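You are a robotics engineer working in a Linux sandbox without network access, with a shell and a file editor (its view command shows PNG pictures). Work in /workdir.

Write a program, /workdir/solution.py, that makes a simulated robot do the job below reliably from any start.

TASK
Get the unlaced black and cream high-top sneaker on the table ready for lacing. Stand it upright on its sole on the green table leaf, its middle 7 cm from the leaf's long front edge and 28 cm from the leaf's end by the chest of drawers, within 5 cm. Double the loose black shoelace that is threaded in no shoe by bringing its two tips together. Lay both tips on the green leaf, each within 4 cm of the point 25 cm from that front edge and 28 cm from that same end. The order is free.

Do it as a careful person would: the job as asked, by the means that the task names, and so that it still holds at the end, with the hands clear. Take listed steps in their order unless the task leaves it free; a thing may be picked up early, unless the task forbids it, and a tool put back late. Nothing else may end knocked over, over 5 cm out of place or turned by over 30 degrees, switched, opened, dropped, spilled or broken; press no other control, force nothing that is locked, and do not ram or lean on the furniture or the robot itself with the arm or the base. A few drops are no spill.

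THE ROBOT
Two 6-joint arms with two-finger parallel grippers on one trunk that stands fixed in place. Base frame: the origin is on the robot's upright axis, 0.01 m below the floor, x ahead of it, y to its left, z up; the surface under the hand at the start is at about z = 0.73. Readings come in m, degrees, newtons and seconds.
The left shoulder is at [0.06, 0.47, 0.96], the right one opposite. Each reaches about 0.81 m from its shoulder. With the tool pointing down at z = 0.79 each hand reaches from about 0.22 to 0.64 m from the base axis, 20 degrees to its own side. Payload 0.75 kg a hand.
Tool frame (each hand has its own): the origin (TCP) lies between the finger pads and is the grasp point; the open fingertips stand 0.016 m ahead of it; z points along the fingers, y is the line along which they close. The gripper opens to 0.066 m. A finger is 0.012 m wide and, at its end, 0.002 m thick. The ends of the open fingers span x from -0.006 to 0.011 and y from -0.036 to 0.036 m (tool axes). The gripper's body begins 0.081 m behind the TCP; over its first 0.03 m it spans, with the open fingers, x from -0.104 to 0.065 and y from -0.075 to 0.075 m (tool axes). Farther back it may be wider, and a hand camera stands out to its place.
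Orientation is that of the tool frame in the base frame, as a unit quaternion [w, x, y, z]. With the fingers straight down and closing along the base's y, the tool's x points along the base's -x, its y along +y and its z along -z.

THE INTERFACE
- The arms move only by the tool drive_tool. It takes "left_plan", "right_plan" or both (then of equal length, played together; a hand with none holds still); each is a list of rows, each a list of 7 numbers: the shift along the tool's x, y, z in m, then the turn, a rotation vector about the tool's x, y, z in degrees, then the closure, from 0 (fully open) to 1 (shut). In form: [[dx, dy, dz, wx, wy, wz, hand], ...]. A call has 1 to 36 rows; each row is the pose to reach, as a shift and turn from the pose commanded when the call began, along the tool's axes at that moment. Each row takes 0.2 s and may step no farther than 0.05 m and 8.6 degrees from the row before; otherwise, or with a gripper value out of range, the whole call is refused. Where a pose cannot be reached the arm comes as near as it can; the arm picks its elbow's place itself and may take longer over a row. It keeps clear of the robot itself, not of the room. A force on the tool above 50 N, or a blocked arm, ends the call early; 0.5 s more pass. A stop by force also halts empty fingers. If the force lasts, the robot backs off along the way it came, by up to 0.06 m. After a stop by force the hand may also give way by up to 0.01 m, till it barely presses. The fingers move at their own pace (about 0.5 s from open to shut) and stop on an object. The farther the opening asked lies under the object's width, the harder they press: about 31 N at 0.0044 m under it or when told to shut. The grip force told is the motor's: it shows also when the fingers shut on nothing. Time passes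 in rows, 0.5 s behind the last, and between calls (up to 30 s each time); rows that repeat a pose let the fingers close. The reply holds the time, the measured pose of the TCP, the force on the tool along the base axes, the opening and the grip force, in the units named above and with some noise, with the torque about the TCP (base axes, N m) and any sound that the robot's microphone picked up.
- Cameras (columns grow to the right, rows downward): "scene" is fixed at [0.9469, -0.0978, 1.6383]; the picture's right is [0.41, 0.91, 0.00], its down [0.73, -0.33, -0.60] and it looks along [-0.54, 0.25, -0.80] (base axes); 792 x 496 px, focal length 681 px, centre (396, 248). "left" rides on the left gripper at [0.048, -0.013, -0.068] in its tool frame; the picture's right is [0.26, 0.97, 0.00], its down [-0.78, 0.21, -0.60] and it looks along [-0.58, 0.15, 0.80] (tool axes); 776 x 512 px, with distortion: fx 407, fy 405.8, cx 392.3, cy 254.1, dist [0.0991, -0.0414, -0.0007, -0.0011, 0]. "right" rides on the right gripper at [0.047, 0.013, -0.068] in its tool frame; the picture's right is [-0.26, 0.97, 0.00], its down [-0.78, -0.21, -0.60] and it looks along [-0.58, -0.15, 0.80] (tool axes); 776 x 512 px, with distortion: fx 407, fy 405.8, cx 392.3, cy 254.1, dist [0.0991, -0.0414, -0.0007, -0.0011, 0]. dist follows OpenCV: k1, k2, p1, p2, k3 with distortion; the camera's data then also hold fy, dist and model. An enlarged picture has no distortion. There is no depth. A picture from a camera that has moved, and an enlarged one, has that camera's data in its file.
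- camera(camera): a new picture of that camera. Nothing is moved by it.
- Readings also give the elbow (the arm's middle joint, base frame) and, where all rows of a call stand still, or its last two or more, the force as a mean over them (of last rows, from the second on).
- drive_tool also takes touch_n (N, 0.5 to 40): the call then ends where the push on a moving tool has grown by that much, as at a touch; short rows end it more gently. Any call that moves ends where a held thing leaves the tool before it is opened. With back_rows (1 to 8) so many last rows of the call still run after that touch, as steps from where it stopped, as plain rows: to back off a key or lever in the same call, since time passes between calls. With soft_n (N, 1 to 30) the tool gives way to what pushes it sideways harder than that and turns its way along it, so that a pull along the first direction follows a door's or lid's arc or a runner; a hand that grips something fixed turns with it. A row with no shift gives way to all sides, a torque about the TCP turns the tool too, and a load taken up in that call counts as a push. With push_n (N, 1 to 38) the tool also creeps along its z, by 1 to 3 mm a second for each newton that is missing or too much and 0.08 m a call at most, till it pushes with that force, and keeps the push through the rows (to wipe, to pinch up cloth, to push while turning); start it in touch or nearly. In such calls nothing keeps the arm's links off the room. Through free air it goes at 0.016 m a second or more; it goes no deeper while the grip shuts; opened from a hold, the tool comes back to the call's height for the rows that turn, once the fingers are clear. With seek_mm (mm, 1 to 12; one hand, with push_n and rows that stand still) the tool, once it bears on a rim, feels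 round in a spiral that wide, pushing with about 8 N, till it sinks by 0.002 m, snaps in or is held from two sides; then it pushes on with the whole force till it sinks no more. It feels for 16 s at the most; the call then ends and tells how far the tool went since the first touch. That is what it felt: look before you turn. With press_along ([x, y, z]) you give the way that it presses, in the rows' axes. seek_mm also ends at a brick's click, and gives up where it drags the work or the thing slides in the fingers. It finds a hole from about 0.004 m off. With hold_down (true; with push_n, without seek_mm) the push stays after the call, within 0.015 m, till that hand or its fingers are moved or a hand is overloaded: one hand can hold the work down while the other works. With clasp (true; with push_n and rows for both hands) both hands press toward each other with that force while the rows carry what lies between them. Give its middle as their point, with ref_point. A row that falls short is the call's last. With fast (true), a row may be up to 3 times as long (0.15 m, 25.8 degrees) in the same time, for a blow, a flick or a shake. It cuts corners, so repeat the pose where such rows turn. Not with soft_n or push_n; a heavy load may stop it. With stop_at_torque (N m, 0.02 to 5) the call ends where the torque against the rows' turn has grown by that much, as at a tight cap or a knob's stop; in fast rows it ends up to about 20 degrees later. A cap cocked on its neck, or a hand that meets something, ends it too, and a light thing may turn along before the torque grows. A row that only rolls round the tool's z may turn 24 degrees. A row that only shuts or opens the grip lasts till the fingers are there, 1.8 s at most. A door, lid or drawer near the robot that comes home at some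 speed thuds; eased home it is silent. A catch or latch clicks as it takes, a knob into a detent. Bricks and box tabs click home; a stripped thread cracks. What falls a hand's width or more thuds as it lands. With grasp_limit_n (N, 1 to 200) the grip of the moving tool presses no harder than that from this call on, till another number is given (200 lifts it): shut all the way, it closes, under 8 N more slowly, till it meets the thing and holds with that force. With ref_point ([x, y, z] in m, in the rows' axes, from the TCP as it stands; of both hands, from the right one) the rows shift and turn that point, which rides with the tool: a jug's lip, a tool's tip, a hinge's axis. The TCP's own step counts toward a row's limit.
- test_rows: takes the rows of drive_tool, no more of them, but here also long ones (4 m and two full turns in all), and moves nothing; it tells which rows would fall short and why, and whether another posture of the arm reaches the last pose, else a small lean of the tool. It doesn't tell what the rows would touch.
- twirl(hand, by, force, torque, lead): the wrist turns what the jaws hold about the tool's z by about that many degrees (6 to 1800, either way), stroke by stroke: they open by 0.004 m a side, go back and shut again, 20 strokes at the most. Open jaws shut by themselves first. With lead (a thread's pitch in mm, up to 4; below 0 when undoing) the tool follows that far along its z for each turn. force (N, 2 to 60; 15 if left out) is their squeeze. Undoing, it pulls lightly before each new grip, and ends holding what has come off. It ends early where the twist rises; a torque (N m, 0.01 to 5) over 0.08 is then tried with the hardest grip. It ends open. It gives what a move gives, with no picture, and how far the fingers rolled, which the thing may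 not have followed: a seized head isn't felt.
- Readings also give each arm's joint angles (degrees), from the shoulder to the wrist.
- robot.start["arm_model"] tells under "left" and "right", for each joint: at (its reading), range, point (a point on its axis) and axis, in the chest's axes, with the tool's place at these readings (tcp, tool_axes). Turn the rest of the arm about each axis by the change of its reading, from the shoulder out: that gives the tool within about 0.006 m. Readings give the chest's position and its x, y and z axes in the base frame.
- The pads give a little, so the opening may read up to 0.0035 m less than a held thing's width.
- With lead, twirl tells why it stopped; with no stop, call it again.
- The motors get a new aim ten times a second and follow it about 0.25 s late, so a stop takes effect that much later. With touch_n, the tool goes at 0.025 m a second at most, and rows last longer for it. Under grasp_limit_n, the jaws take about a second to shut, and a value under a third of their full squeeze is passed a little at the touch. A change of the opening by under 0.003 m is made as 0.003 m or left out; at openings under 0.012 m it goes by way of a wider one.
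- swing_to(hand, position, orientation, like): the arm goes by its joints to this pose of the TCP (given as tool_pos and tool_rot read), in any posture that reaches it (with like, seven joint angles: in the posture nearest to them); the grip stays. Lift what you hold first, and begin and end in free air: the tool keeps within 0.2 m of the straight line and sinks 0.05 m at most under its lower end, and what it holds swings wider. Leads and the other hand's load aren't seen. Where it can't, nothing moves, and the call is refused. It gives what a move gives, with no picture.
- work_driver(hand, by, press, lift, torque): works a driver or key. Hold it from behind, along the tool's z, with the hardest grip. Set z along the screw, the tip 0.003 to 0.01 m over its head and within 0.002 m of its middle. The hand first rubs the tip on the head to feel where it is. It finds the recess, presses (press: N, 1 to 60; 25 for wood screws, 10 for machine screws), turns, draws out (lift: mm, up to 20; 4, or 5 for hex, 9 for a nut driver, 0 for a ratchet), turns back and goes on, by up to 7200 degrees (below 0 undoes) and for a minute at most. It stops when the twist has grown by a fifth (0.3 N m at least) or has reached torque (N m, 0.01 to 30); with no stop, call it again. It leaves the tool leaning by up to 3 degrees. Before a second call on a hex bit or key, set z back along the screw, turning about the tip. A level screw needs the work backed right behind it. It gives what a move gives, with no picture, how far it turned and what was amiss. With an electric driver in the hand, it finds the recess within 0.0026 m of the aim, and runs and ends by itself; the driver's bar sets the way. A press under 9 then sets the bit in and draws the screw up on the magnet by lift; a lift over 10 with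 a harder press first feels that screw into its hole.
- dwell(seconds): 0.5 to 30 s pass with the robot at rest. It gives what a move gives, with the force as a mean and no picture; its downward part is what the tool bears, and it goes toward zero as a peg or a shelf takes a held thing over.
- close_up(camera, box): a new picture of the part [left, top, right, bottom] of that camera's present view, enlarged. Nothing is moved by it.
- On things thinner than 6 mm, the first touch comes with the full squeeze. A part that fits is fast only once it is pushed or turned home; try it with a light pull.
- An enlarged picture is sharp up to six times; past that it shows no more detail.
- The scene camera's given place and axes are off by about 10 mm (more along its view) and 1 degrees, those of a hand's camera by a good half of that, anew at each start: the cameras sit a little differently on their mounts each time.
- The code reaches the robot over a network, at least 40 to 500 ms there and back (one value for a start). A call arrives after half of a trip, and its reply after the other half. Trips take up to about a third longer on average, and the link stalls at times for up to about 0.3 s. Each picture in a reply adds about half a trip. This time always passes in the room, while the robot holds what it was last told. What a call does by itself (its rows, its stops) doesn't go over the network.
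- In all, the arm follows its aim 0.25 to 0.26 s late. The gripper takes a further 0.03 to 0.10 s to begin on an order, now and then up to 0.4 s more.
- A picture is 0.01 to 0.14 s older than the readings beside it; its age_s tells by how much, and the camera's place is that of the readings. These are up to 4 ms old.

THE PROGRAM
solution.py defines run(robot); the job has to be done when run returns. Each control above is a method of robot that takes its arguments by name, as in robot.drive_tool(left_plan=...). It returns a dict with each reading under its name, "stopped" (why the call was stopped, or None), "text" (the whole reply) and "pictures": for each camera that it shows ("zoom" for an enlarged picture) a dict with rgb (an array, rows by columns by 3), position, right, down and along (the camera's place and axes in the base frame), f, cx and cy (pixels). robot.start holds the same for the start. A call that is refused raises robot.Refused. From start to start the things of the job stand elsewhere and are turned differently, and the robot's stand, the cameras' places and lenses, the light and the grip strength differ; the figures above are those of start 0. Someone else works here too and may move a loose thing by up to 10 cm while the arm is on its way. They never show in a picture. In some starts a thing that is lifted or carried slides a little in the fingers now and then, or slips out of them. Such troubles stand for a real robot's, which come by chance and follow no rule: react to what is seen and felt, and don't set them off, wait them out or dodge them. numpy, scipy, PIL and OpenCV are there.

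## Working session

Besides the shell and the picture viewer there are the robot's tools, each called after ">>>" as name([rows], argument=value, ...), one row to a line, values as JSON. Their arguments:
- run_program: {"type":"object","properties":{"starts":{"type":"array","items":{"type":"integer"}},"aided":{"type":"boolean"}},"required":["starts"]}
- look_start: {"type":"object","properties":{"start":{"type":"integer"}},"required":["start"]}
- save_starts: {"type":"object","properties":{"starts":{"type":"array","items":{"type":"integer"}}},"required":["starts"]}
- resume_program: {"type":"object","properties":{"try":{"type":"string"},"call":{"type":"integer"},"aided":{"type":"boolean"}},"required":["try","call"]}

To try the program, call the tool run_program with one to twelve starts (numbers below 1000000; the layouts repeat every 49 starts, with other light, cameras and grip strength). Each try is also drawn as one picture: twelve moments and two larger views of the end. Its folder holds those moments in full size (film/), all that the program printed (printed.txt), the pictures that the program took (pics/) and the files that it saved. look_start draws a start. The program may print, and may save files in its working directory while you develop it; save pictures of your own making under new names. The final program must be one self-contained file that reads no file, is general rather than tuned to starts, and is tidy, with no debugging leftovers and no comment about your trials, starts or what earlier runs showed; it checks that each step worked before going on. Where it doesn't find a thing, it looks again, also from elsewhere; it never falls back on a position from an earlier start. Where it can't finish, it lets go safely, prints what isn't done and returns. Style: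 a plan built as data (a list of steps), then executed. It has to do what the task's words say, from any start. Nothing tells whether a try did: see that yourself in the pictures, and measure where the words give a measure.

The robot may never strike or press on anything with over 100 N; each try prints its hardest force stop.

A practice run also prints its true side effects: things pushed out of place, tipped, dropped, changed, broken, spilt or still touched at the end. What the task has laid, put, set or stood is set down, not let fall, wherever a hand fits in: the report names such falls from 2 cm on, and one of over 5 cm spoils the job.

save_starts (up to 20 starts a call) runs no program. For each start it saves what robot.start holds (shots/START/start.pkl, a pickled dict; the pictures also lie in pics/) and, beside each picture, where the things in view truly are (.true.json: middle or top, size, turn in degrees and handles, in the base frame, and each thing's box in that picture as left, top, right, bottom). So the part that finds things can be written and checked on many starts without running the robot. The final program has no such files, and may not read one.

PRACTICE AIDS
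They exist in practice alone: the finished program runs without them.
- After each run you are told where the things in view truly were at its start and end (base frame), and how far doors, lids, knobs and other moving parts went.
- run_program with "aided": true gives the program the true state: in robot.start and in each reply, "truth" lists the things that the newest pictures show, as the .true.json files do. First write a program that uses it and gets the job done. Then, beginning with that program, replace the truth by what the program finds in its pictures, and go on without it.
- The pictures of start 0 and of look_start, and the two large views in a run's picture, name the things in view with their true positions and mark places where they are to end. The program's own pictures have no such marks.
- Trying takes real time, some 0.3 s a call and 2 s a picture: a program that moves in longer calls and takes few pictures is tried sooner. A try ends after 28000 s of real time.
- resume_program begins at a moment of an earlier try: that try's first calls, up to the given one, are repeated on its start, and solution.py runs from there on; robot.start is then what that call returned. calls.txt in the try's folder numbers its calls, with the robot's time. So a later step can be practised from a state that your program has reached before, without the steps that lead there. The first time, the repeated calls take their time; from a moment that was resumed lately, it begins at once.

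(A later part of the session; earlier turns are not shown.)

```bash
cd /workdir; cat src/p0_head.py src/p1_pics.py
```

```text
"""Stand the high-top sneaker on the green leaf and lay the loose lace's two tips together.

Poses are 4 x 4 matrices. Unless a name says otherwise they are in the leaf's frame: the origin is
the corner between its long front edge and its end by the chest of drawers, x runs away from the
front edge, y away from that end, and z up from its top. Everything is found with the hands' cameras.
"""
from collections import Counter, namedtuple
from contextlib import suppress
from functools import partial
from itertools import cycle, product

import cv2
import numpy as np
from numpy.linalg import inv, norm
from scipy.ndimage import median_filter
from scipy.optimize import minimize
from scipy.spatial.transform import Rotation

SHOE_GOAL = np.array([0.07, 0.28])
TIP_GOAL = np.array([0.25, 0.28])
HANDS = ("right", "left")
OPEN = 0.066
FINGERTIP = 0.016
rad = np.radians


class Setback(Exception):
    """A move that did not go as planned."""


class OutOfReach(Setback):
    """Neither hand can get at a thing."""


# ---------------------------------------------------------------- geometry

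def vec(*parts):
    return np.stack(np.broadcast_arrays(*parts), -1).astype(float)


def unit(v):
    return v / (norm(v, axis=-1, keepdims=True) + 1e-12)


def wrap(angle):
    return (angle + np.pi) % (2 * np.pi) - np.pi


def grid(*axes):
    """All combinations of the values, as one flat array for each axis."""
    return [a.ravel() for a in np.meshgrid(*axes, indexing="ij")]


def frame(rotation, position):
    position = np.asarray(position, float)
    pose = np.zeros(np.broadcast_shapes(rotation.shape[:-2], position.shape[:-1]) + (4, 4))
    pose[..., :3, :3], pose[..., :3, 3], pose[..., 3, 3] = rotation, position, 1
    return pose


def turn(rotvec):
    rotvec = np.asarray(rotvec, float)
    return Rotation.from_rotvec(rotvec.reshape(-1, 3)).as_matrix().reshape(rotvec.shape + (3,))


def rotvec_of(pose):
    return Rotation.from_matrix(pose[..., :3, :3].reshape(-1, 3, 3)).as_rotvec().reshape(pose.shape[:-2] + (3,))


def about_y(angle):
    return turn(vec(0, angle, 0))


def about_z(angle):
    return turn(vec(0, 0, angle))


def planar(x, y, yaw, z=0):
    return frame(about_z(yaw), vec(x, y, z))


def yaw_of(pose):
    return np.arctan2(pose[..., 1, 0], pose[..., 0, 0])


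def bearing(way):
    return np.arctan2(way[..., 1], way[..., 0])


def place_of(pose):
    return pose[..., :3, 3]


def apart(first, second):
    return norm(place_of(first) - place_of(second), axis=-1)


def apply(pose, points):
    """Points (n x 3) in one pose or in each of many."""
    points = np.asarray(points, float)
    return points @ np.swapaxes(pose[..., :3, :3], -1, -2) + (pose[:3, 3] if pose.ndim == 2 else pose[..., None, :3, 3])


def shifted(pose, shift):
    return frame(pose[..., :3, :3], place_of(pose) + shift)


def raised(pose, height):
    return shifted(pose, vec(0, 0, height))


def backed(pose, way):
    """The tool drawn back along its fingers."""
    return shifted(pose, -way * pose[..., :3, 2])


def angle_between(first, second):
    return norm(rotvec_of(inv(first) @ second), axis=-1)


def blend(first, last, shares):
    """Poses on the straight way between two; the shares make a new first axis."""
    shares = np.reshape(shares, (-1,) + (1,) * (max(first.ndim, last.ndim) - 1))
    return frame(first[..., :3, :3] @ turn(shares * rotvec_of(inv(first) @ last)),
                 place_of(first) + shares * (place_of(last) - place_of(first)))


def pointing(yaw, tilt=0.0, towards=0.0):
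    """Fingers down and turned by yaw, then tilted so that they point toward an azimuth."""
    return turn(vec(tilt * np.sin(towards), -tilt * np.cos(towards), 0)) @ about_z(yaw) @ np.diag([-1.0, 1, -1])


def jacobian(function, x, step=1e-5):
    value = function(x)
    return value, np.array([(function(x + e) - value) / step for e in np.eye(len(x)) * step]).T


def polish(cost, x, steps):
    """Local minimum of a cost; the steps give the scale of each unknown."""
    simplex = np.vstack([np.zeros(len(x)), np.eye(len(x))])
    found = minimize(lambda d: cost(x + d * steps), simplex[0], method="Nelder-Mead",
                     options=dict(initial_simplex=simplex, xatol=0.03, fatol=np.inf))
    return x + found.x * steps


# ---------------------------------------------------------------- the arms' kinematics

SHOULDER = {"left": np.array([0.06, 0.47, 0.96]), "right": np.array([0.06, -0.47, 0.96])}
UPPER_ARM, FOREARM, HAND = 0.3059, 0.3, 0.2


def to_wrist(hand, tool):
    return place_of(backed(tool, HAND)) - SHOULDER[hand]


def joints(hand, tool):
    """Azimuth, slope of the upper arm, bend of the elbow and the wrist's three angles for a pose in the base frame."""
    wrist = to_wrist(hand, tool)
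    span = norm(wrist, axis=-1)
    azimuth, slope = np.arctan2(wrist[..., 1], wrist[..., 0]), np.arccos(wrist[..., 2] / span)

    def corner(near, far):
        return np.arccos(np.clip((near ** 2 + span ** 2 - far ** 2) / (2 * near * span), -1, 1))

    upper, fore = slope - corner(UPPER_ARM, FOREARM), slope + corner(FOREARM, UPPER_ARM)
    m = np.swapaxes(about_z(azimuth) @ about_y(fore), -1, -2) @ tool[..., :3, :3]
    return vec(azimuth, upper, fore - upper, np.arctan2(m[..., 1, 2], m[..., 0, 2]),
               np.arccos(np.clip(m[..., 2, 2], -1, 1)), np.arctan2(m[..., 2, 1], -m[..., 2, 0]))


def tool_at(hand, angles):
    azimuth, upper, elbow, twist, bend, roll = np.moveaxis(angles, -1, 0)
    upper_arm = about_z(azimuth) @ about_y(upper)
    forearm = upper_arm @ about_y(elbow)
    rotation = forearm @ about_z(twist) @ about_y(bend) @ about_z(roll)
    return frame(rotation, SHOULDER[hand] + (UPPER_ARM * upper_arm + FOREARM * forearm + HAND * rotation)[..., 2])


def swung(tool, shoulder, by):
    """The pose turned about the upright axis through a shoulder."""
    pivot = planar(*shoulder[:2], 0)
    return pivot @ planar(0, 0, by) @ inv(pivot) @ tool


def strain(angles):
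    """0 for an easy posture, rising near the joints' limits, infinite beyond them."""
    _, upper, elbow, twist, bend, roll = np.moveaxis(np.degrees(angles), -1, 0)
    room = vec((79.5 - upper) / 6, (elbow - 20) / 14, (150 - elbow) / 15, (150 - abs(twist)) / 30,
               (bend - 6) / 12, (121 - bend) / 12, (168 - abs(roll)) / 20)
    return np.where(room.min(-1) < 0, np.inf, (np.clip(1 - room, 0, 1) ** 2).sum(-1))


def play(angles):
    """How far a joint's command has to run ahead before its friction gives way. The shoulder's grows with its load."""
    span = UPPER_ARM * np.sin(angles[1]) + FOREARM * np.sin(angles[1] + angles[2])
    return rad([0.15, 0.2 + 3.4 * span ** 2, 0.45, 0, 0, 0])


def joint_twists(hand, tool):
    """How the tool turns and shifts for a small error in each joint."""
    azimuth, upper, elbow, twist, _, _ = joints(hand, tool)
    forearm = about_z(azimuth) @ about_y(upper + elbow)
    wrist = place_of(backed(tool, HAND))
    axes = np.array([[0, 0, 1], forearm[:, 1], forearm[:, 1], forearm[:, 2], (forearm @ about_z(twist))[:, 1], tool[:3, 2]])
    pivots = np.array([SHOULDER[hand], SHOULDER[hand], wrist - FOREARM * forearm[:, 2], wrist, wrist, wrist])
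    return np.c_[axes, np.cross(axes, place_of(tool) - pivots)]


# ---------------------------------------------------------------- pictures

def blur(image, sigma):
    return cv2.GaussianBlur(image, (0, 0), sigma)


def sample(image, pixels, outside=0.0):
    """The image's values at any array of (column, row) places."""
    flat = np.asarray(pixels, np.float32).reshape(-1, 2)
    padded = np.vstack([flat, np.zeros((1024 - len(flat) % 1024, 2), np.float32)]).reshape(-1, 1024, 2)
    values = cv2.remap(image, padded, None, cv2.INTER_LINEAR, borderValue=outside)
    return values.ravel()[:len(flat)].reshape(np.shape(pixels)[:-1])


def camera_pose(picture):
    axes = np.array([picture["right"], picture["down"], picture["along"]], float).T
    return frame(Rotation.from_matrix(axes).as_matrix(), picture["position"])


class Lens:
    def __init__(self, picture):
        self.focal = np.array([picture["f"], picture.get("fy", picture["f"])])
        self.centre = np.array([picture["cx"], picture["cy"]])
        self.distortion = np.array(picture.get("dist", np.zeros(5)), float)
        self.shape = picture["rgb"].shape[:2]

    def pixels(self, points):
        depth = np.maximum(points[..., 2], 1e-3)
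        x, y = points[..., 0] / depth, points[..., 1] / depth
        k1, k2, p1, p2, k3 = self.distortion
        r = np.minimum(x * x + y * y, 1.5)
        return np.stack([x * k + 2 * p1 * x * y + p2 * (r + 2 * x * x),
                         y * k + 2 * p2 * x * y + p1 * (r + 2 * y * y)], -1) * self.focal + self.centre

    def rays(self, pixels):
        if not len(pixels):
            return np.zeros((0, 3))
        plain = (np.asarray(pixels, float) - self.centre) / self.focal
        xy = cv2.undistortPoints(plain.reshape(-1, 1, 2), np.eye(3), self.distortion).reshape(-1, 2)
        return np.c_[xy, np.ones(len(xy))]


def finger_outlines(opening):
    """The edges of both fingers as the hand's camera sees them, in the tool's frame."""
    back = np.linspace(0, 0.045, 12)[:, None]
    edge = np.vstack([[0.0086, 0, FINGERTIP] + back[::-1] * [0.251, 0.292, -1],
                      [-0.0012, 0, FINGERTIP] + back * [-0.272, 0.051, -1]]) + [0, opening / 2, 0]
    return np.array([edge * [1, -1, 1], edge])


def finger_mask(lens, mount, opening):
    mask = np.zeros(lens.shape, np.uint8)
    for side, outline in zip((-1, 1), finger_outlines(opening)):
        q = lens.pixels(apply(inv(mount), outline))
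        beyond = [q[-1] + 600 * unit(q[-1] - q[-2]), [lens.centre[0] + side * 1500, 1500], q[0] + 600 * unit(q[0] - q[1])]
        cv2.fillPoly(mask, [np.vstack([q, beyond]).round().astype(np.int32)], 1)
    return mask


class View:
    """A hand's picture, sorted into green, bright and black by measures that shadows and exposure leave alone."""

    def __init__(self, picture, mount, opening=OPEN):
        self.lens, self.pose = Lens(picture), None
        fingers = finger_mask(self.lens, mount, opening)
        self.free = cv2.dilate(fingers, cv2.getStructuringElement(cv2.MORPH_ELLIPSE, (15, 15))) == 0
        rgb = blur(picture["rgb"].astype(np.float32), 0.7)
        grey = rgb[fingers > 0] + 0.5
        rgb /= np.median(grey / grey.mean(1, keepdims=True), axis=0)
        tint = np.log(rgb + 4) - np.log(rgb[..., :1] + 4)
        light = rgb.mean(2)
        leaf = (blur(tint[..., 1], 2) > 0.12) & self.free & (light < 140)
        if leaf.sum() > 25000:
            level, shade = np.median(light[leaf]), np.median(tint[..., 1][leaf])
        else:
            level, shade = np.percentile(light[self.free], 97) / 4.2, 0.28
        self.light = light / np.float32(level)
        self.green = tint[..., 1] / np.float32(shade)
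        self.yellow = -tint[..., 2]
        self.bright = np.clip((self.light - 1.2) / 1.2, 0, 1)
        self.black = np.clip(1 - np.clip(self.green, 0, 1) - self.bright, 0, 1)

    def pixels(self, points):
        return self.lens.pixels(apply(inv(self.pose), points.reshape(-1, 3))).reshape(points.shape[:-1] + (2,))

    def known(self, image):
        """The image with nan where the fingers hide the room."""
        return np.where(self.free, image, np.nan).astype(np.float32)


def fit_mount(pictures, mount):
    """The camera's true place on its hand, from where the open fingers show."""
    views = [View(picture, mount) for picture in pictures]
    room, lens, outlines = np.mean([1 - view.black for view in views], 0), views[0].lens, finger_outlines(OPEN)

    def contrast(offset, image, gap):
        q = lens.pixels((outlines - place_of(mount) - offset[..., None, None, :]) @ mount[:3, :3])
        middle, way = (q[..., 1:, :] + q[..., :-1, :]) / 2, unit(np.diff(q, axis=-2))
        out = gap * way[..., ::-1] * [1, -1] * np.array([1, -1])[:, None, None]
        step = sample(image, middle + out, np.nan) - sample(image, middle - out, np.nan)
        step = np.nan_to_num(np.minimum(step, 0.5))
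        return step.sum((-1, -2)) + 3 * step[..., step.shape[-1] // 2].sum(-1)

    offsets = vec(*grid(*[np.linspace(-0.016, 0.016, 25)] * 3))
    offset = offsets[contrast(offsets, blur(room, 3), 6).argmax()]
    for sigma, gap in ((2.5, 4), (1.2, 2)):
        image = blur(room, sigma)
        offset = polish(lambda d: -contrast(d, image, gap), offset, 0.0007)
    return shifted(mount, offset)


# ---------------------------------------------------------------- the leaf

# The green top's front, back and end borders: a point on each, its way with the green to the right, and its normal.
BORDER_POINT = np.array([[0.006, 0, 0], [0.294, 0, 0], [0, 0.001, 0]])
BORDER_WAY = np.array([[0, 1, 0], [0, -1, 0], [-1, 0, 0]])
BORDER_NORMAL = np.array([[1, 0, 0], [1, 0, 0], [0, 1, 0]])


def border_rays(view):
    """Rays through the places where green meets the light rim, and rays a little farther along that border."""
    edges = cv2.Canny(np.clip(np.sqrt(view.light) * 100, 0, 255).astype(np.uint8), 30, 60, L2gradient=True) > 0
    rows, columns = np.nonzero(edges & view.free)
    smooth, green, q = blur(view.light, 1.5), blur(view.green, 1.5), vec(columns, rows)
    out = unit(vec(cv2.Sobel(smooth, -1, 1, 0)[rows, columns], cv2.Sobel(smooth, -1, 0, 1)[rows, columns]))
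    inner, outer = q - 5 * out, q + 3 * out
    good = ((sample(green, inner) > 0.5) & (sample(view.light, inner) < 1.7) & (sample(view.light, outer) > 1.8)
            & (sample(green, outer) < 0.5) & (sample(view.yellow, outer) < 0.12))
    every = max(1, good.sum() // 500)
    q, out = q[good][::every], out[good][::every]
    return view.lens.rays(q), view.lens.rays(q + 3 * out[:, ::-1] * [-1, 1])


def on_table(camera, rays):
    ways = rays @ camera[:3, :3].T
    return place_of(camera) - ways * camera[2, 3] / np.minimum(ways[:, 2:], -0.05)


def border_kinds(camera, rays, further, cosine):
    """Which border each piece runs along (-1 for none), and how far beside it it lies."""
    points = on_table(camera, rays)
    agreement = unit(on_table(camera, further) - points) @ BORDER_WAY.T
    kind = np.where(agreement.max(1) > cosine, agreement.argmax(1), -1)
    return kind, ((points - BORDER_POINT[kind]) * BORDER_NORMAL[kind]).sum(1)


def rough_leaf(cameras, borders, height=0.72):
    """The leaf's pose in the base frame to a few centimetres, by a vote of its borders; None if it is not seen."""
    best, bins = (0, None), np.arange(-1, 1, 0.005)
    for yaw in rad(np.arange(-70, 71, 2)):
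        leaf = planar(0, 0, yaw, height)
        kind, beside = np.hstack([border_kinds(inv(leaf) @ camera, *rays, 0.99) for camera, rays in zip(cameras, borders)])
        votes = [np.convolve(np.histogram(beside[which], bins)[0], np.bartlett(19), "same")
                 for which in ((kind == 0) | (kind == 1), kind == 2)]
        score = sum(np.sqrt(vote.max()) for vote in votes)
        if score > best[0] and min(vote.max() for vote in votes) > 30:
            best = score, leaf @ planar(*[bins[vote.argmax()] for vote in votes], 0)
    return best[1]


def off_border(camera, rays, kind):
    """The rays' angles (milliradians) off the borders that they should meet."""
    normal = np.cross(BORDER_POINT[kind] - place_of(camera), BORDER_WAY[kind]) @ camera[:3, :3]
    return 1000 * (normal * rays).sum(1) / norm(normal[:, :2], axis=1)


def straight_part(rays):
    """Two rays that stand for the longest straight run among many, and how many lie in that run."""
    xy = rays[:, :2]
    first, second = np.random.default_rng(0).integers(len(xy), size=(2, 200))
    normal = unit(xy[first] - xy[second])[:, ::-1] * [-1, 1]
    near = (abs(normal @ xy.T - (normal * xy[first]).sum(1)[:, None]) < 0.003) & (first != second)[:, None]
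    run = xy[near[near.sum(1).argmax()]]
    way = np.linalg.svd(run - run.mean(0), full_matrices=False)[2][0]
    return np.c_[run.mean(0) + np.outer([-1, 1], way) * (run @ way).std(), [1, 1]], len(run)


class Atlas:
    """Where the leaf stands and by how much each arm's joints are off their readings, learnt from borders and touches."""
    JOINT_ERROR = rad([0.4, 0.4, 0.5, 2, 1.5, 3])
    PASSING_ERROR = np.r_[rad([0.1, 0.12, 0.15, 0.4, 0.4, 0.6]), [0.001] * 3]

    def __init__(self, leaf):
        self.prior = self.state = np.r_[place_of(leaf), yaw_of(leaf), np.zeros(12)]
        self.spread = np.r_[0.03, 0.03, 0.012, 0.06, self.JOINT_ERROR, self.JOINT_ERROR]
        self.covariance, self.findings = np.diag(self.spread ** 2), []

    @property
    def leaf(self):
        return planar(*self.state[[0, 1, 3, 2]])

    @classmethod
    def locator(cls, hand, reading):
        """The tool's true pose at a reading, as a function of the state and of that moment's own errors."""
        twists, first = joint_twists(hand, reading), 4 + 6 * HANDS.index(hand)

        def locate(state, passing=np.zeros(9)):
            passing = passing * cls.PASSING_ERROR
            error = (state[first:first + 6] + passing[:6]) @ twists
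            tool = frame(turn(error[:3]) @ reading[:3, :3], place_of(reading) + error[3:] + passing[6:])
            return inv(planar(*state[[0, 1, 3, 2]])) @ tool
        return locate

    def true(self, hand, reading):
        return self.locator(hand, reading)(self.state)

    def reading(self, hand, tool):
        """What the arm has to read for its tool to be at a pose."""
        reading = self.leaf @ tool
        for _ in range(2):
            reading = reading @ inv(self.true(hand, reading)) @ tool
        return reading

    def learn(self, locate, misfit):
        """Take in a measurement: a misfit of the tool's pose, in standard deviations. Gives that pose as a function."""
        slope = jacobian(lambda passing: misfit(locate(self.state, passing)), np.zeros(9), 1e-3)[1]
        noise = slope @ slope.T + np.eye(len(slope))
        weight = inv(np.linalg.cholesky(noise))
        self.findings.append(lambda state: weight @ misfit(locate(state)))
        for _ in range(2):
            value, change = jacobian(lambda state: np.concatenate(
                [(state - self.prior) / self.spread] + [finding(state) for finding in self.findings]), self.state)
            self.covariance = inv(change.T @ change)
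            self.state = self.state - self.covariance @ change.T @ value
        return lambda: locate(self.state, -slope.T @ np.linalg.solve(noise, misfit(locate(self.state))))

    def learn_borders(self, locate, mount, rays, further):
        """Take in the borders that a picture shows. Gives the tool's pose at that picture as a function."""
        kind, _ = border_kinds(locate(self.state) @ mount, rays, further, 0.95)
        off, change = jacobian(lambda state: off_border(locate(state) @ mount, rays, kind), self.state)
        likely = off ** 2 < 3.5 ** 2 * (((change @ self.covariance) * change).sum(1) + 100)
        lines = []
        for border in range(3):
            chosen = likely & (kind == border)
            if chosen.sum() >= 20:
                ends, count = straight_part(rays[chosen])
                if count >= 20 and norm(ends[0] - ends[1]) > 0.04:
                    lines += [(end, border, 1 + 7.5 / np.sqrt(count)) for end in ends]
        if not lines:
            return lambda: locate(self.state)
        ends, borders, errors = map(np.array, zip(*lines))
        return self.learn(locate, lambda tool: off_border(tool @ mount, ends, borders) / errors)
```

```bash
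cd /workdir; cat src/p2_things.py src/p3_lace.py
```

```text
# ---------------------------------------------------------------- the sneaker

# Its cross sections in its own frame (x toward the toe, from its middle): half width, height, middle and squareness.
SHOE_X, SHOE_WIDTH, SHOE_HEIGHT, SHOE_MIDDLE = 0.001 * np.array([
    [-144, -138, -131, -122, -105, -80, -55, -35, -15, 10, 35, 60, 90, 120, 137, 144],
    [2, 21, 28, 34, 40, 42, 40, 39, 40, 46, 51, 54, 51, 38, 22, 2],
    [25, 84, 134, 145, 151, 151, 147, 139, 122, 92, 77, 65, 56, 50, 40, 25],
    [0, 0, -1, -1, -1, -1, 1, 3, 4, 4, 3, 0, -2, -3, -3, -3]])
SHOE_POWER = [2.6, 2.3, 2, 3, 6.6, 12, 10, 4.3, 2.8, 2.4, 2.6, 2.6, 2.4, 2.6, 2.6, 2.6]
SHOE_BOXES = [((first, -width, 0), (last, width, height)) for first, last, width, height in 0.001 * np.array(
    [[-144, -125, 32, 145], [-125, -25, 44, 150], [-25, 5, 44, 125], [5, 50, 52, 98], [50, 115, 52, 68], [115, 144, 38, 52]])]
COLLAR, RIM = planar(-0.08, -0.001, 0), np.array([0.044, 0.032])
ON_ITS_SIDE = [frame(turn([side * np.pi / 2, 0, 0]), [0, side * 0.075, 0.048]) for side in (-1, 1)]
Skin = namedtuple("Skin", "points areas cream")


def upright(shoe):
    return shoe[2, 2] > 0.9


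def shoe_section(x):
    return [np.interp(x, SHOE_X, column) for column in (SHOE_WIDTH, SHOE_HEIGHT, SHOE_MIDDLE, SHOE_POWER)]


def in_shoe(points):
    x, y, z = np.moveaxis(points, -1, 0)
    width, height, middle, power = shoe_section(x)
    return abs((y - middle) / width) ** power + abs(z / height) ** power < 1


def evenly(curve, count):
    """Points at equal distances along a curve."""
    way = np.r_[0, np.cumsum(norm(np.diff(curve, axis=0), axis=1))]
    return vec(*[np.interp(np.linspace(0, way[-1], count), way, column) for column in curve.T])


def shoe_skin(step):
    """Points on the sneaker, their outward normals scaled by area, and which of them are cream."""
    cos, sin = np.cos(np.linspace(0, np.pi, 90)), np.sin(np.linspace(0, np.pi, 90))
    mesh = []
    for x in evenly(vec(SHOE_X, SHOE_WIDTH), int(0.36 / step))[:, 0]:
        width, height, middle, power = shoe_section(x)
        radius = (abs(cos) ** power + abs(sin) ** power) ** (-1 / power)
        mesh.append(evenly(vec(x, middle + width * radius * cos, height * radius * sin), int(0.3 / step)))
    mesh = np.array(mesh)
    points = ((mesh[1:, 1:] + mesh[:-1, 1:] + mesh[1:, :-1] + mesh[:-1, :-1]) / 4).reshape(-1, 3)
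    areas = np.cross(mesh[:-1, 1:] - mesh[1:, :-1], mesh[1:, 1:] - mesh[:-1, :-1]).reshape(-1, 3) / 2
    x, _, z = points.T
    side = (x > np.where(z > 0.08, -0.112, -0.088)) & (x < 0.02) & (z < np.interp(x, [-0.088, -0.045, 0.02], [0.096, 0.101, 0.068]))
    cap = (x > 0.069) & (x < 0.128) & (z > 0.044)
    return Skin(points, areas, (z < 0.033) | side | cap)


COARSE_SKIN, FINE_SKIN = shoe_skin(0.02), shoe_skin(0.005)


def unhidden(view, shoe):
    """The skin without what the sneaker itself hides from a view."""
    points = FINE_SKIN.points
    sight = unit(apply(inv(shoe), place_of(view.pose)) - points) * np.linspace(0.03, 0.18, 6)[:, None, None]
    shown = ~in_shoe(points + 0.003 * unit(FINE_SKIN.areas) + sight).any(0)
    return Skin(*[part[shown] for part in FINE_SKIN])


def shoe_match(view, images, poses, skin):
    """The solid angle in which a view agrees with the sneaker at each pose, less that in which it does not; and that seen."""
    towards = apply(inv(poses), place_of(view.pose)[None]) - skin.points
    facing = np.maximum((towards * skin.areas).sum(-1), 0) / norm(towards, axis=-1) ** 3
    pixels = view.pixels(apply(poses, skin.points))
    agreement = np.empty(facing.shape, np.float32)
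    for image, part in zip(images, (~skin.cream, skin.cream)):
        agreement[..., part] = sample(image, pixels[..., part, :], np.nan)
    return np.nansum(facing * agreement, -1), (facing * ~skin.cream * np.isfinite(agreement)).sum(-1)


def shoe_images(view, sigma):
    black = view.black * np.clip(1.5 - view.yellow / 0.15, 0, 1)
    not_cream = np.clip(black + np.clip(view.green, 0, 1), 0, 1)
    return [view.known(blur(image, sigma)) for image in (np.minimum(3 * black - 1, 1), -not_cream)]


def find_shoe(views, xs, ys, yaws, lie=np.eye(4), expected=None):
    """The sneaker's pose among these places, how well it fits (1 at best), and the solid angle seen of its black.
    What the views leave open is settled by the expected pose."""
    def pose(place):
        return planar(*np.maximum(place, [0.03, 0, -np.inf]).T) @ lie

    def total(images, poses, skins):
        return np.sum([shoe_match(view, pair, poses, skin) for view, pair, skin in zip(views, images, skins)], 0)

    def merit(images, poses, skins):
        score = total(images, poses, skins)[0]
        if expected is None:
            return score
        off = apart(poses, expected) ** 2 + apart(poses @ COLLAR, expected @ COLLAR) ** 2
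        return score * (1 - 0.3 * off / (off + 0.03 ** 2))

    places = vec(*grid(xs, ys, yaws))
    rough, sharp = [[shoe_images(view, sigma / view.pose[2, 3]) for view in views] for sigma in (2.2, 0.8)]
    scores = np.concatenate([merit(rough, pose(part), [COARSE_SKIN] * len(views))
                             for part in np.array_split(places, 1 + len(places) // 2000)])
    fits = []
    for _ in range(3):
        fit = places[scores.argmax()]
        scores[(norm(places[:, :2] - fit[:2], axis=1) < 0.03) & (abs(wrap(places[:, 2] - fit[2])) < 0.6)] = -np.inf
        for step in (0.008, 0.003):
            skins = [unhidden(view, pose(fit)) for view in views]
            fit = polish(lambda p: -merit(sharp, pose(p), skins), fit, step * np.array([1, 1, 10]))
        fits.append((merit(sharp, pose(fit), skins), *total(sharp, pose(fit), skins), fit))
    _, score, seen, fit = max(fits, key=lambda entry: entry[0])
    return pose(fit), score / max(seen, 1e-3), seen


# ---------------------------------------------------------------- the lace

CELL = 0.001
STRIDE = 0.006
AREA = np.array([[0.009, -0.04], [0.56, 0.84]])
AREA_POINTS = vec(*np.meshgrid(*[np.arange(*span, CELL) for span in AREA.T], indexing="ij"), 0.0015)
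Tip = namedtuple("Tip", "pose score course")


def cells(points):
    return ((points[..., :2] - AREA[0]) / CELL)[..., ::-1]


def from_above(view, image):
    """An image laid out on the table's cells."""
    sigma = max(0.3, 0.4 * view.lens.focal[0] * CELL / view.pose[2, 3])
    return sample(blur(image, sigma), view.pixels(AREA_POINTS))


def without_seam(view, ink):
    """Along the seam behind the leaf, only the ink that is darker than the seam itself."""
    darkness = cv2.morphologyEx(np.log(from_above(view, view.light) + 0.1), cv2.MORPH_BLACKHAT, np.ones((13, 13), np.uint8))
    band = abs(AREA_POINTS[..., 0] - 0.3045) < 0.005
    seam = np.minimum(median_filter((darkness * (band & np.isfinite(ink))).max(0), 201), 0.6)
    return np.where(band, np.minimum(ink, np.maximum(darkness - 1.15 * seam, 0) / 0.3), ink)


def ink_map(view, shoe):
    """How black each spot of the table is; nan where the view does not show it."""
    shown = view.free.astype(np.float32)
    if shoe is not None:
        points = FINE_SKIN.points
        for part in (points[:, 0] < -0.02, abs(points[:, 0] - 0.01) < 0.05, points[:, 0] > 0.04):
            outline = view.pixels(apply(shoe, points[part] * [1.06, 1.2, 1.05])).clip(-5000, 5000)
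            cv2.fillConvexPoly(shown, cv2.convexHull(outline.astype(np.int32)), 0)
    near = norm(AREA_POINTS - place_of(view.pose), axis=-1) < 1.8 * view.pose[2, 3]
    ink = np.where(near & (sample(shown, view.pixels(AREA_POINTS)) > 0.99), from_above(view, view.black), np.nan)
    ground = cv2.morphologyEx(blur(np.nan_to_num(ink), 1), cv2.MORPH_OPEN, np.ones((13, 13), np.uint8))
    ground = np.minimum(blur(ground, 2), 0.5)
    return without_seam(view, (ink - ground) / (1 - ground))


def arc(centre, radius, half_angle, count, middle=0.0):
    angles = middle + np.linspace(-half_angle, half_angle, count)
    return vec(centre + radius * np.cos(angles), radius * np.sin(angles), 0)


# Around an aglet (x toward its free end): the aglet itself, the bare table beside its free half, and where the lace goes on.
CORE = vec(np.linspace(-0.009, 0.0095, 9), 0, 0)
HALO = np.vstack([arc(0.009, 0.0055, np.pi / 2, 9), arc(0.009, 0.009, 0.5, 5),
                  vec(*grid([-0.001, 0.002, 0.005], [-0.0055, 0.0055]), 0)])
TAIL = arc(-0.011, 0.012, 1.6, 15, np.pi)
ACROSS = vec(*grid(np.linspace(-0.005, 0.007, 7), np.linspace(-0.006, 0.006, 13)), 0)


def strands(ink):
    """The ink that belongs to long, narrow lines on the table."""
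    dark = ((ink > 0.5) & (AREA_POINTS[..., 1] > 0)).astype(np.uint8)
    blobs = cv2.morphologyEx(dark, cv2.MORPH_OPEN, cv2.getStructuringElement(cv2.MORPH_ELLIPSE, (17, 17)))
    _, labels, stats, _ = cv2.connectedComponentsWithStats(dark & ~cv2.dilate(blobs, np.ones((25, 25), np.uint8)))
    long = (stats[:, cv2.CC_STAT_AREA] > 100) & (np.arange(len(stats)) > 0)
    return np.where(long[labels], ink, 0 * ink)


def aglet_score(ink, lace, poses):
    core, halo, tail = [sample(image, cells(apply(poses, part)), np.nan) for image, part in ((ink, CORE), (ink, HALO), (lace, TAIL))]
    line = (core.mean(-1) + np.sort(core, -1)[..., :2].mean(-1)) / 2
    goes_on = np.nan_to_num(tail, nan=0.3).max(-1)
    return np.nan_to_num(np.minimum(line, goes_on) - halo.max(-1) - 0.2 * halo.mean(-1), nan=-1)


def follow(ink, aglet):
    """The lace's course from an aglet's free end on, stride by stride, as far as it shows as a narrow line."""
    course, heading = list(apply(aglet, vec(0.012 - STRIDE * np.arange(5), 0, 0))), yaw_of(aglet) + np.pi
    bends = rad(np.arange(-50, 51, 10))
    while len(course) < 50:
        steps = planar(*course[-1][:2], heading + bends)
        line, left, right = sample(ink, cells(apply(steps, vec(STRIDE, [0, 0.009, -0.009], 0))), np.nan).T
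        scores = np.nan_to_num(line - 0.7 * np.fmin(left, right) - 0.1 * bends ** 2)
        if scores.max() < 0.25:
            break
        course.append(apply(steps[scores.argmax()], [STRIDE, 0, 0]))
        heading += bends[scores.argmax()]
    return np.array(course)


def peaks(score, poses, least):
    """The poses on the table, polished, at which a score has its highest peaks."""
    scores, found = score(poses), []
    while len(scores) and scores.max() > least and len(found) < 10:
        seed = poses[scores.argmax()]
        found.append(planar(*polish(lambda p: -score(planar(*p)), np.r_[seed[:2, 3], yaw_of(seed)], np.array([0.001, 0.001, 0.06]))))
        scores[apart(poses, seed) < 0.007] = 0
    return found


def find_tips(ink):
    """The lace's free ends: poses at the aglets' middles, with x toward the end. The clearest comes first."""
    score, smooth = partial(aglet_score, ink, strands(ink)), blur(ink, 1.2)
    spots = AREA_POINTS[(ink > 0.25) & (AREA_POINTS[..., 1] > -0.012)]
    ring = arc(0, 0.008, np.pi * 15 / 16, 16)
    around = sample(ink, cells(spots[:, None] + ring), 1.0)
    ends = around.mean(1) < 0.3
    spots, inward = spots[ends], np.clip(around[ends] - 0.2, 0, 1) @ ring
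    yaws = bearing(-inward)[:, None] + rad([-16, -8, 0, 8, 16])
    poses = (planar(spots[:, :1], spots[:, 1:2], yaws) @ planar(-0.009, 0, 0)).reshape(-1, 4, 4)
    tips = []
    for fit in peaks(score, poses[poses[:, 1, 3] > -0.005], 0.12):
        width = np.nansum(sample(ink, cells(apply(fit, ACROSS)), np.nan)) / 7 * CELL
        tips.append(Tip(fit, float(score(fit) - 400 * max(width - 0.0038, 0)), follow(smooth, fit)))

    def part_of(tip, other):
        """The same aglet once more, or the ribbon where it narrows into that."""
        again = tip.score < other.score and norm(tip.course[1:4, None] - other.course[:6], axis=-1).min(1).mean() < 0.004
        return again or norm(tip.course[0] - other.course[4]) < 0.008 and abs(wrap(yaw_of(tip.pose) - yaw_of(other.pose))) < 1

    def genuine(tip):
        """No part of the things behind the leaf or of another tip."""
        return tip.score > 0.12 and distance_to(LOW_THINGS, tip.course[:1]) > 0 and not any(part_of(tip, other) for other in tips)

    return sorted(filter(genuine, tips), key=lambda tip: -tip.score)


def glint_score(tone, poses):
    """How much lighter a bar of an aglet's size is, in each of its thirds, than what lies beside and beyond it."""
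    def mean(along, aside=0):
        return sample(tone, cells(apply(poses, vec(along, aside, 0))), np.nan).mean(-1)

    thirds = np.linspace(-0.009, 0.009, 12).reshape(3, 4)
    core, left, right = np.array([[mean(third, aside) for third in thirds] for aside in (0, 0.0028, -0.0028)])
    ridge = (core - np.maximum(left, right)).min(0)
    ends = np.minimum(core[0] - mean([-0.016, -0.014]), core[2] - mean([0.014, 0.016]))
    return np.nan_to_num(0.7 * np.minimum(ridge, ends) + 0.15 * (ridge + ends))


def find_glints(view, ink):
    """Aglets on the leaf, told from close by through their metal sheen, also where they touch the lace."""
    def inked(pose, points):
        return sample(smooth, cells(apply(pose, points))).mean()

    tone = from_above(view, np.log(view.light + 0.1) - 0.42 * view.green)
    smooth, spots = blur(np.nan_to_num(ink), 1.2), AREA_POINTS[(ink > 0.15) & (tone - blur(tone, 3) > 0.05)]
    tone[np.isnan(ink) | (abs(AREA_POINTS[..., 0] - 0.15) > 0.141) | (AREA_POINTS[..., 1] < 0.004)] = np.nan
    poses = planar(spots[:, :1], spots[:, 1:2], rad(np.arange(0, 180, 8))).reshape(-1, 4, 4)
    fits = [max(fit, fit @ planar(0, 0, np.pi), key=lambda pose: inked(pose, CORE / 2 - [0.018, 0, 0]))
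            for fit in peaks(partial(glint_score, tone), poses, 0.19) if inked(fit, CORE) > 0.35]
    return [Tip(fit, float(glint_score(tone, fit)), follow(smooth, fit)) for fit in fits]


def clear_tips(view, ink):
    """The tips that a close view shows beyond doubt."""
    tips = [tip for tip in find_tips(ink) if tip.score > 0.25]
    for glint in find_glints(view, ink):
        if all(norm(tip.course[:5] - place_of(glint.pose), axis=1).min() > 0.005 for tip in tips):
            tips.append(glint)
    return tips


def lace_near(ink, pose, along, aside, turned):
    """The pose of a piece of lace that lies within these bounds of a pose, or None."""
    poses = pose @ planar(*grid(np.linspace(-along, along, 9), np.arange(-aside, aside, 0.0019), np.linspace(-turned, turned, 9)))
    scores = np.nan_to_num(sample(ink, cells(apply(poses, CORE)), np.nan).mean(-1))
    return poses[scores.argmax()] if scores.max() > 0.5 else None


def foremost_piece(lace, shoe, laid):
    """The piece of lace nearest to the front edge that is clear of the sneaker, the seam and the tips already laid, or None."""
    spots = AREA_POINTS[lace > 0.5][::5]
    spots = spots[(abs(spots[:, 0] - 0.27) < 0.17) & (spots[:, 1] > 0.03) & (abs(spots[:, 0] - 0.3) > 0.012)]
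    spots = spots[distance_to(SHOE_BOXES, apply(inv(shoe), spots)[:, None]) > 0.04]
    for tip in laid:
        spots = spots[norm(spots[:, None] - tip.course, axis=-1).min(1) > 0.022]
    pieces = (lace_near(lace, planar(x, y, 0), 0.002, 0.004, rad(80)) for x, y, _ in spots[np.argsort(spots[:, 0])])
    return next((piece for piece in pieces if piece is not None), None)


def find_drape(views, shoe):
    """Where lace that hangs across the cream side of the sole comes down on the table, or None."""
    x, z = np.meshgrid(np.arange(-0.06, 0.115, CELL), np.arange(0.008, 0.026, CELL))
    width, _, middle, _ = shoe_section(x)
    for side in (-1, 1):
        votes = np.zeros(x.shape[1])
        for view in (view for view in views if side * apply(inv(shoe), place_of(view.pose))[1] > 0.06):
            light = sample(view.known(view.light), view.pixels(apply(shoe, vec(x, middle + side * width, z))), np.nan)
            sole = cv2.morphologyEx(np.nan_to_num(light), cv2.MORPH_CLOSE, np.ones((1, 21), np.uint8))
            votes += cv2.dilate(((sole > 1.4) & (light < 0.45 * sole)).astype(np.uint8), np.ones((1, 25), np.uint8)).min(0)
        if votes.max() >= 2:
            return shoe @ planar(np.average(x[0], weights=votes), side * 0.08, side * np.pi / 2)
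    return None


def moved_to(tip, spot):
    """A tip as it comes to rest when drawn to a spot: the end keeps its bend, and the lace behind it lines up with the pull."""
    def behind(way):
        last = min(int(way / STRIDE), len(tip.course) - 1)
        return tip.course[last] + (way - last * STRIDE) * unit(tip.course[last] - tip.course[last - 4])

    here, there = place_of(tip.pose), np.r_[spot, 0]
    by = bearing(there - behind(max(0.07, norm(there - here)))) - bearing(here - behind(0.07))
    pose = planar(*spot, yaw_of(tip.pose) + by)
    return Tip(pose, tip.score, apply(pose @ inv(tip.pose), tip.course[:13]))


def off_goal(tip):
    """How far an aglet lies from the goal: its middle or its outer half, whichever is farther."""
    return norm(tip.course[1:3, :2] - TIP_GOAL, axis=1).max()


def goal_for(tip, laid):
    """How a tip is to lie: just to its own side of the goal, or close beside the other tip without touching its lace."""
    if not laid:
        return moved_to(tip, TIP_GOAL + [0, 0.009 * np.sign(tip.pose[1, 3] - TIP_GOAL[1])])

    def cost(goal):
        gap = norm(goal.course[:, None] - laid[0].course, axis=-1).min()
        return (off_goal(goal) / 0.017) ** 4 + (apart(goal.pose, laid[0].pose) / 0.017) ** 4 + (max(0.014 - gap, 0) / 0.004) ** 2

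    return min((moved_to(tip, TIP_GOAL + shift) for shift in vec(*grid(*[np.linspace(-0.02, 0.02, 11)] * 2))), key=cost)
```

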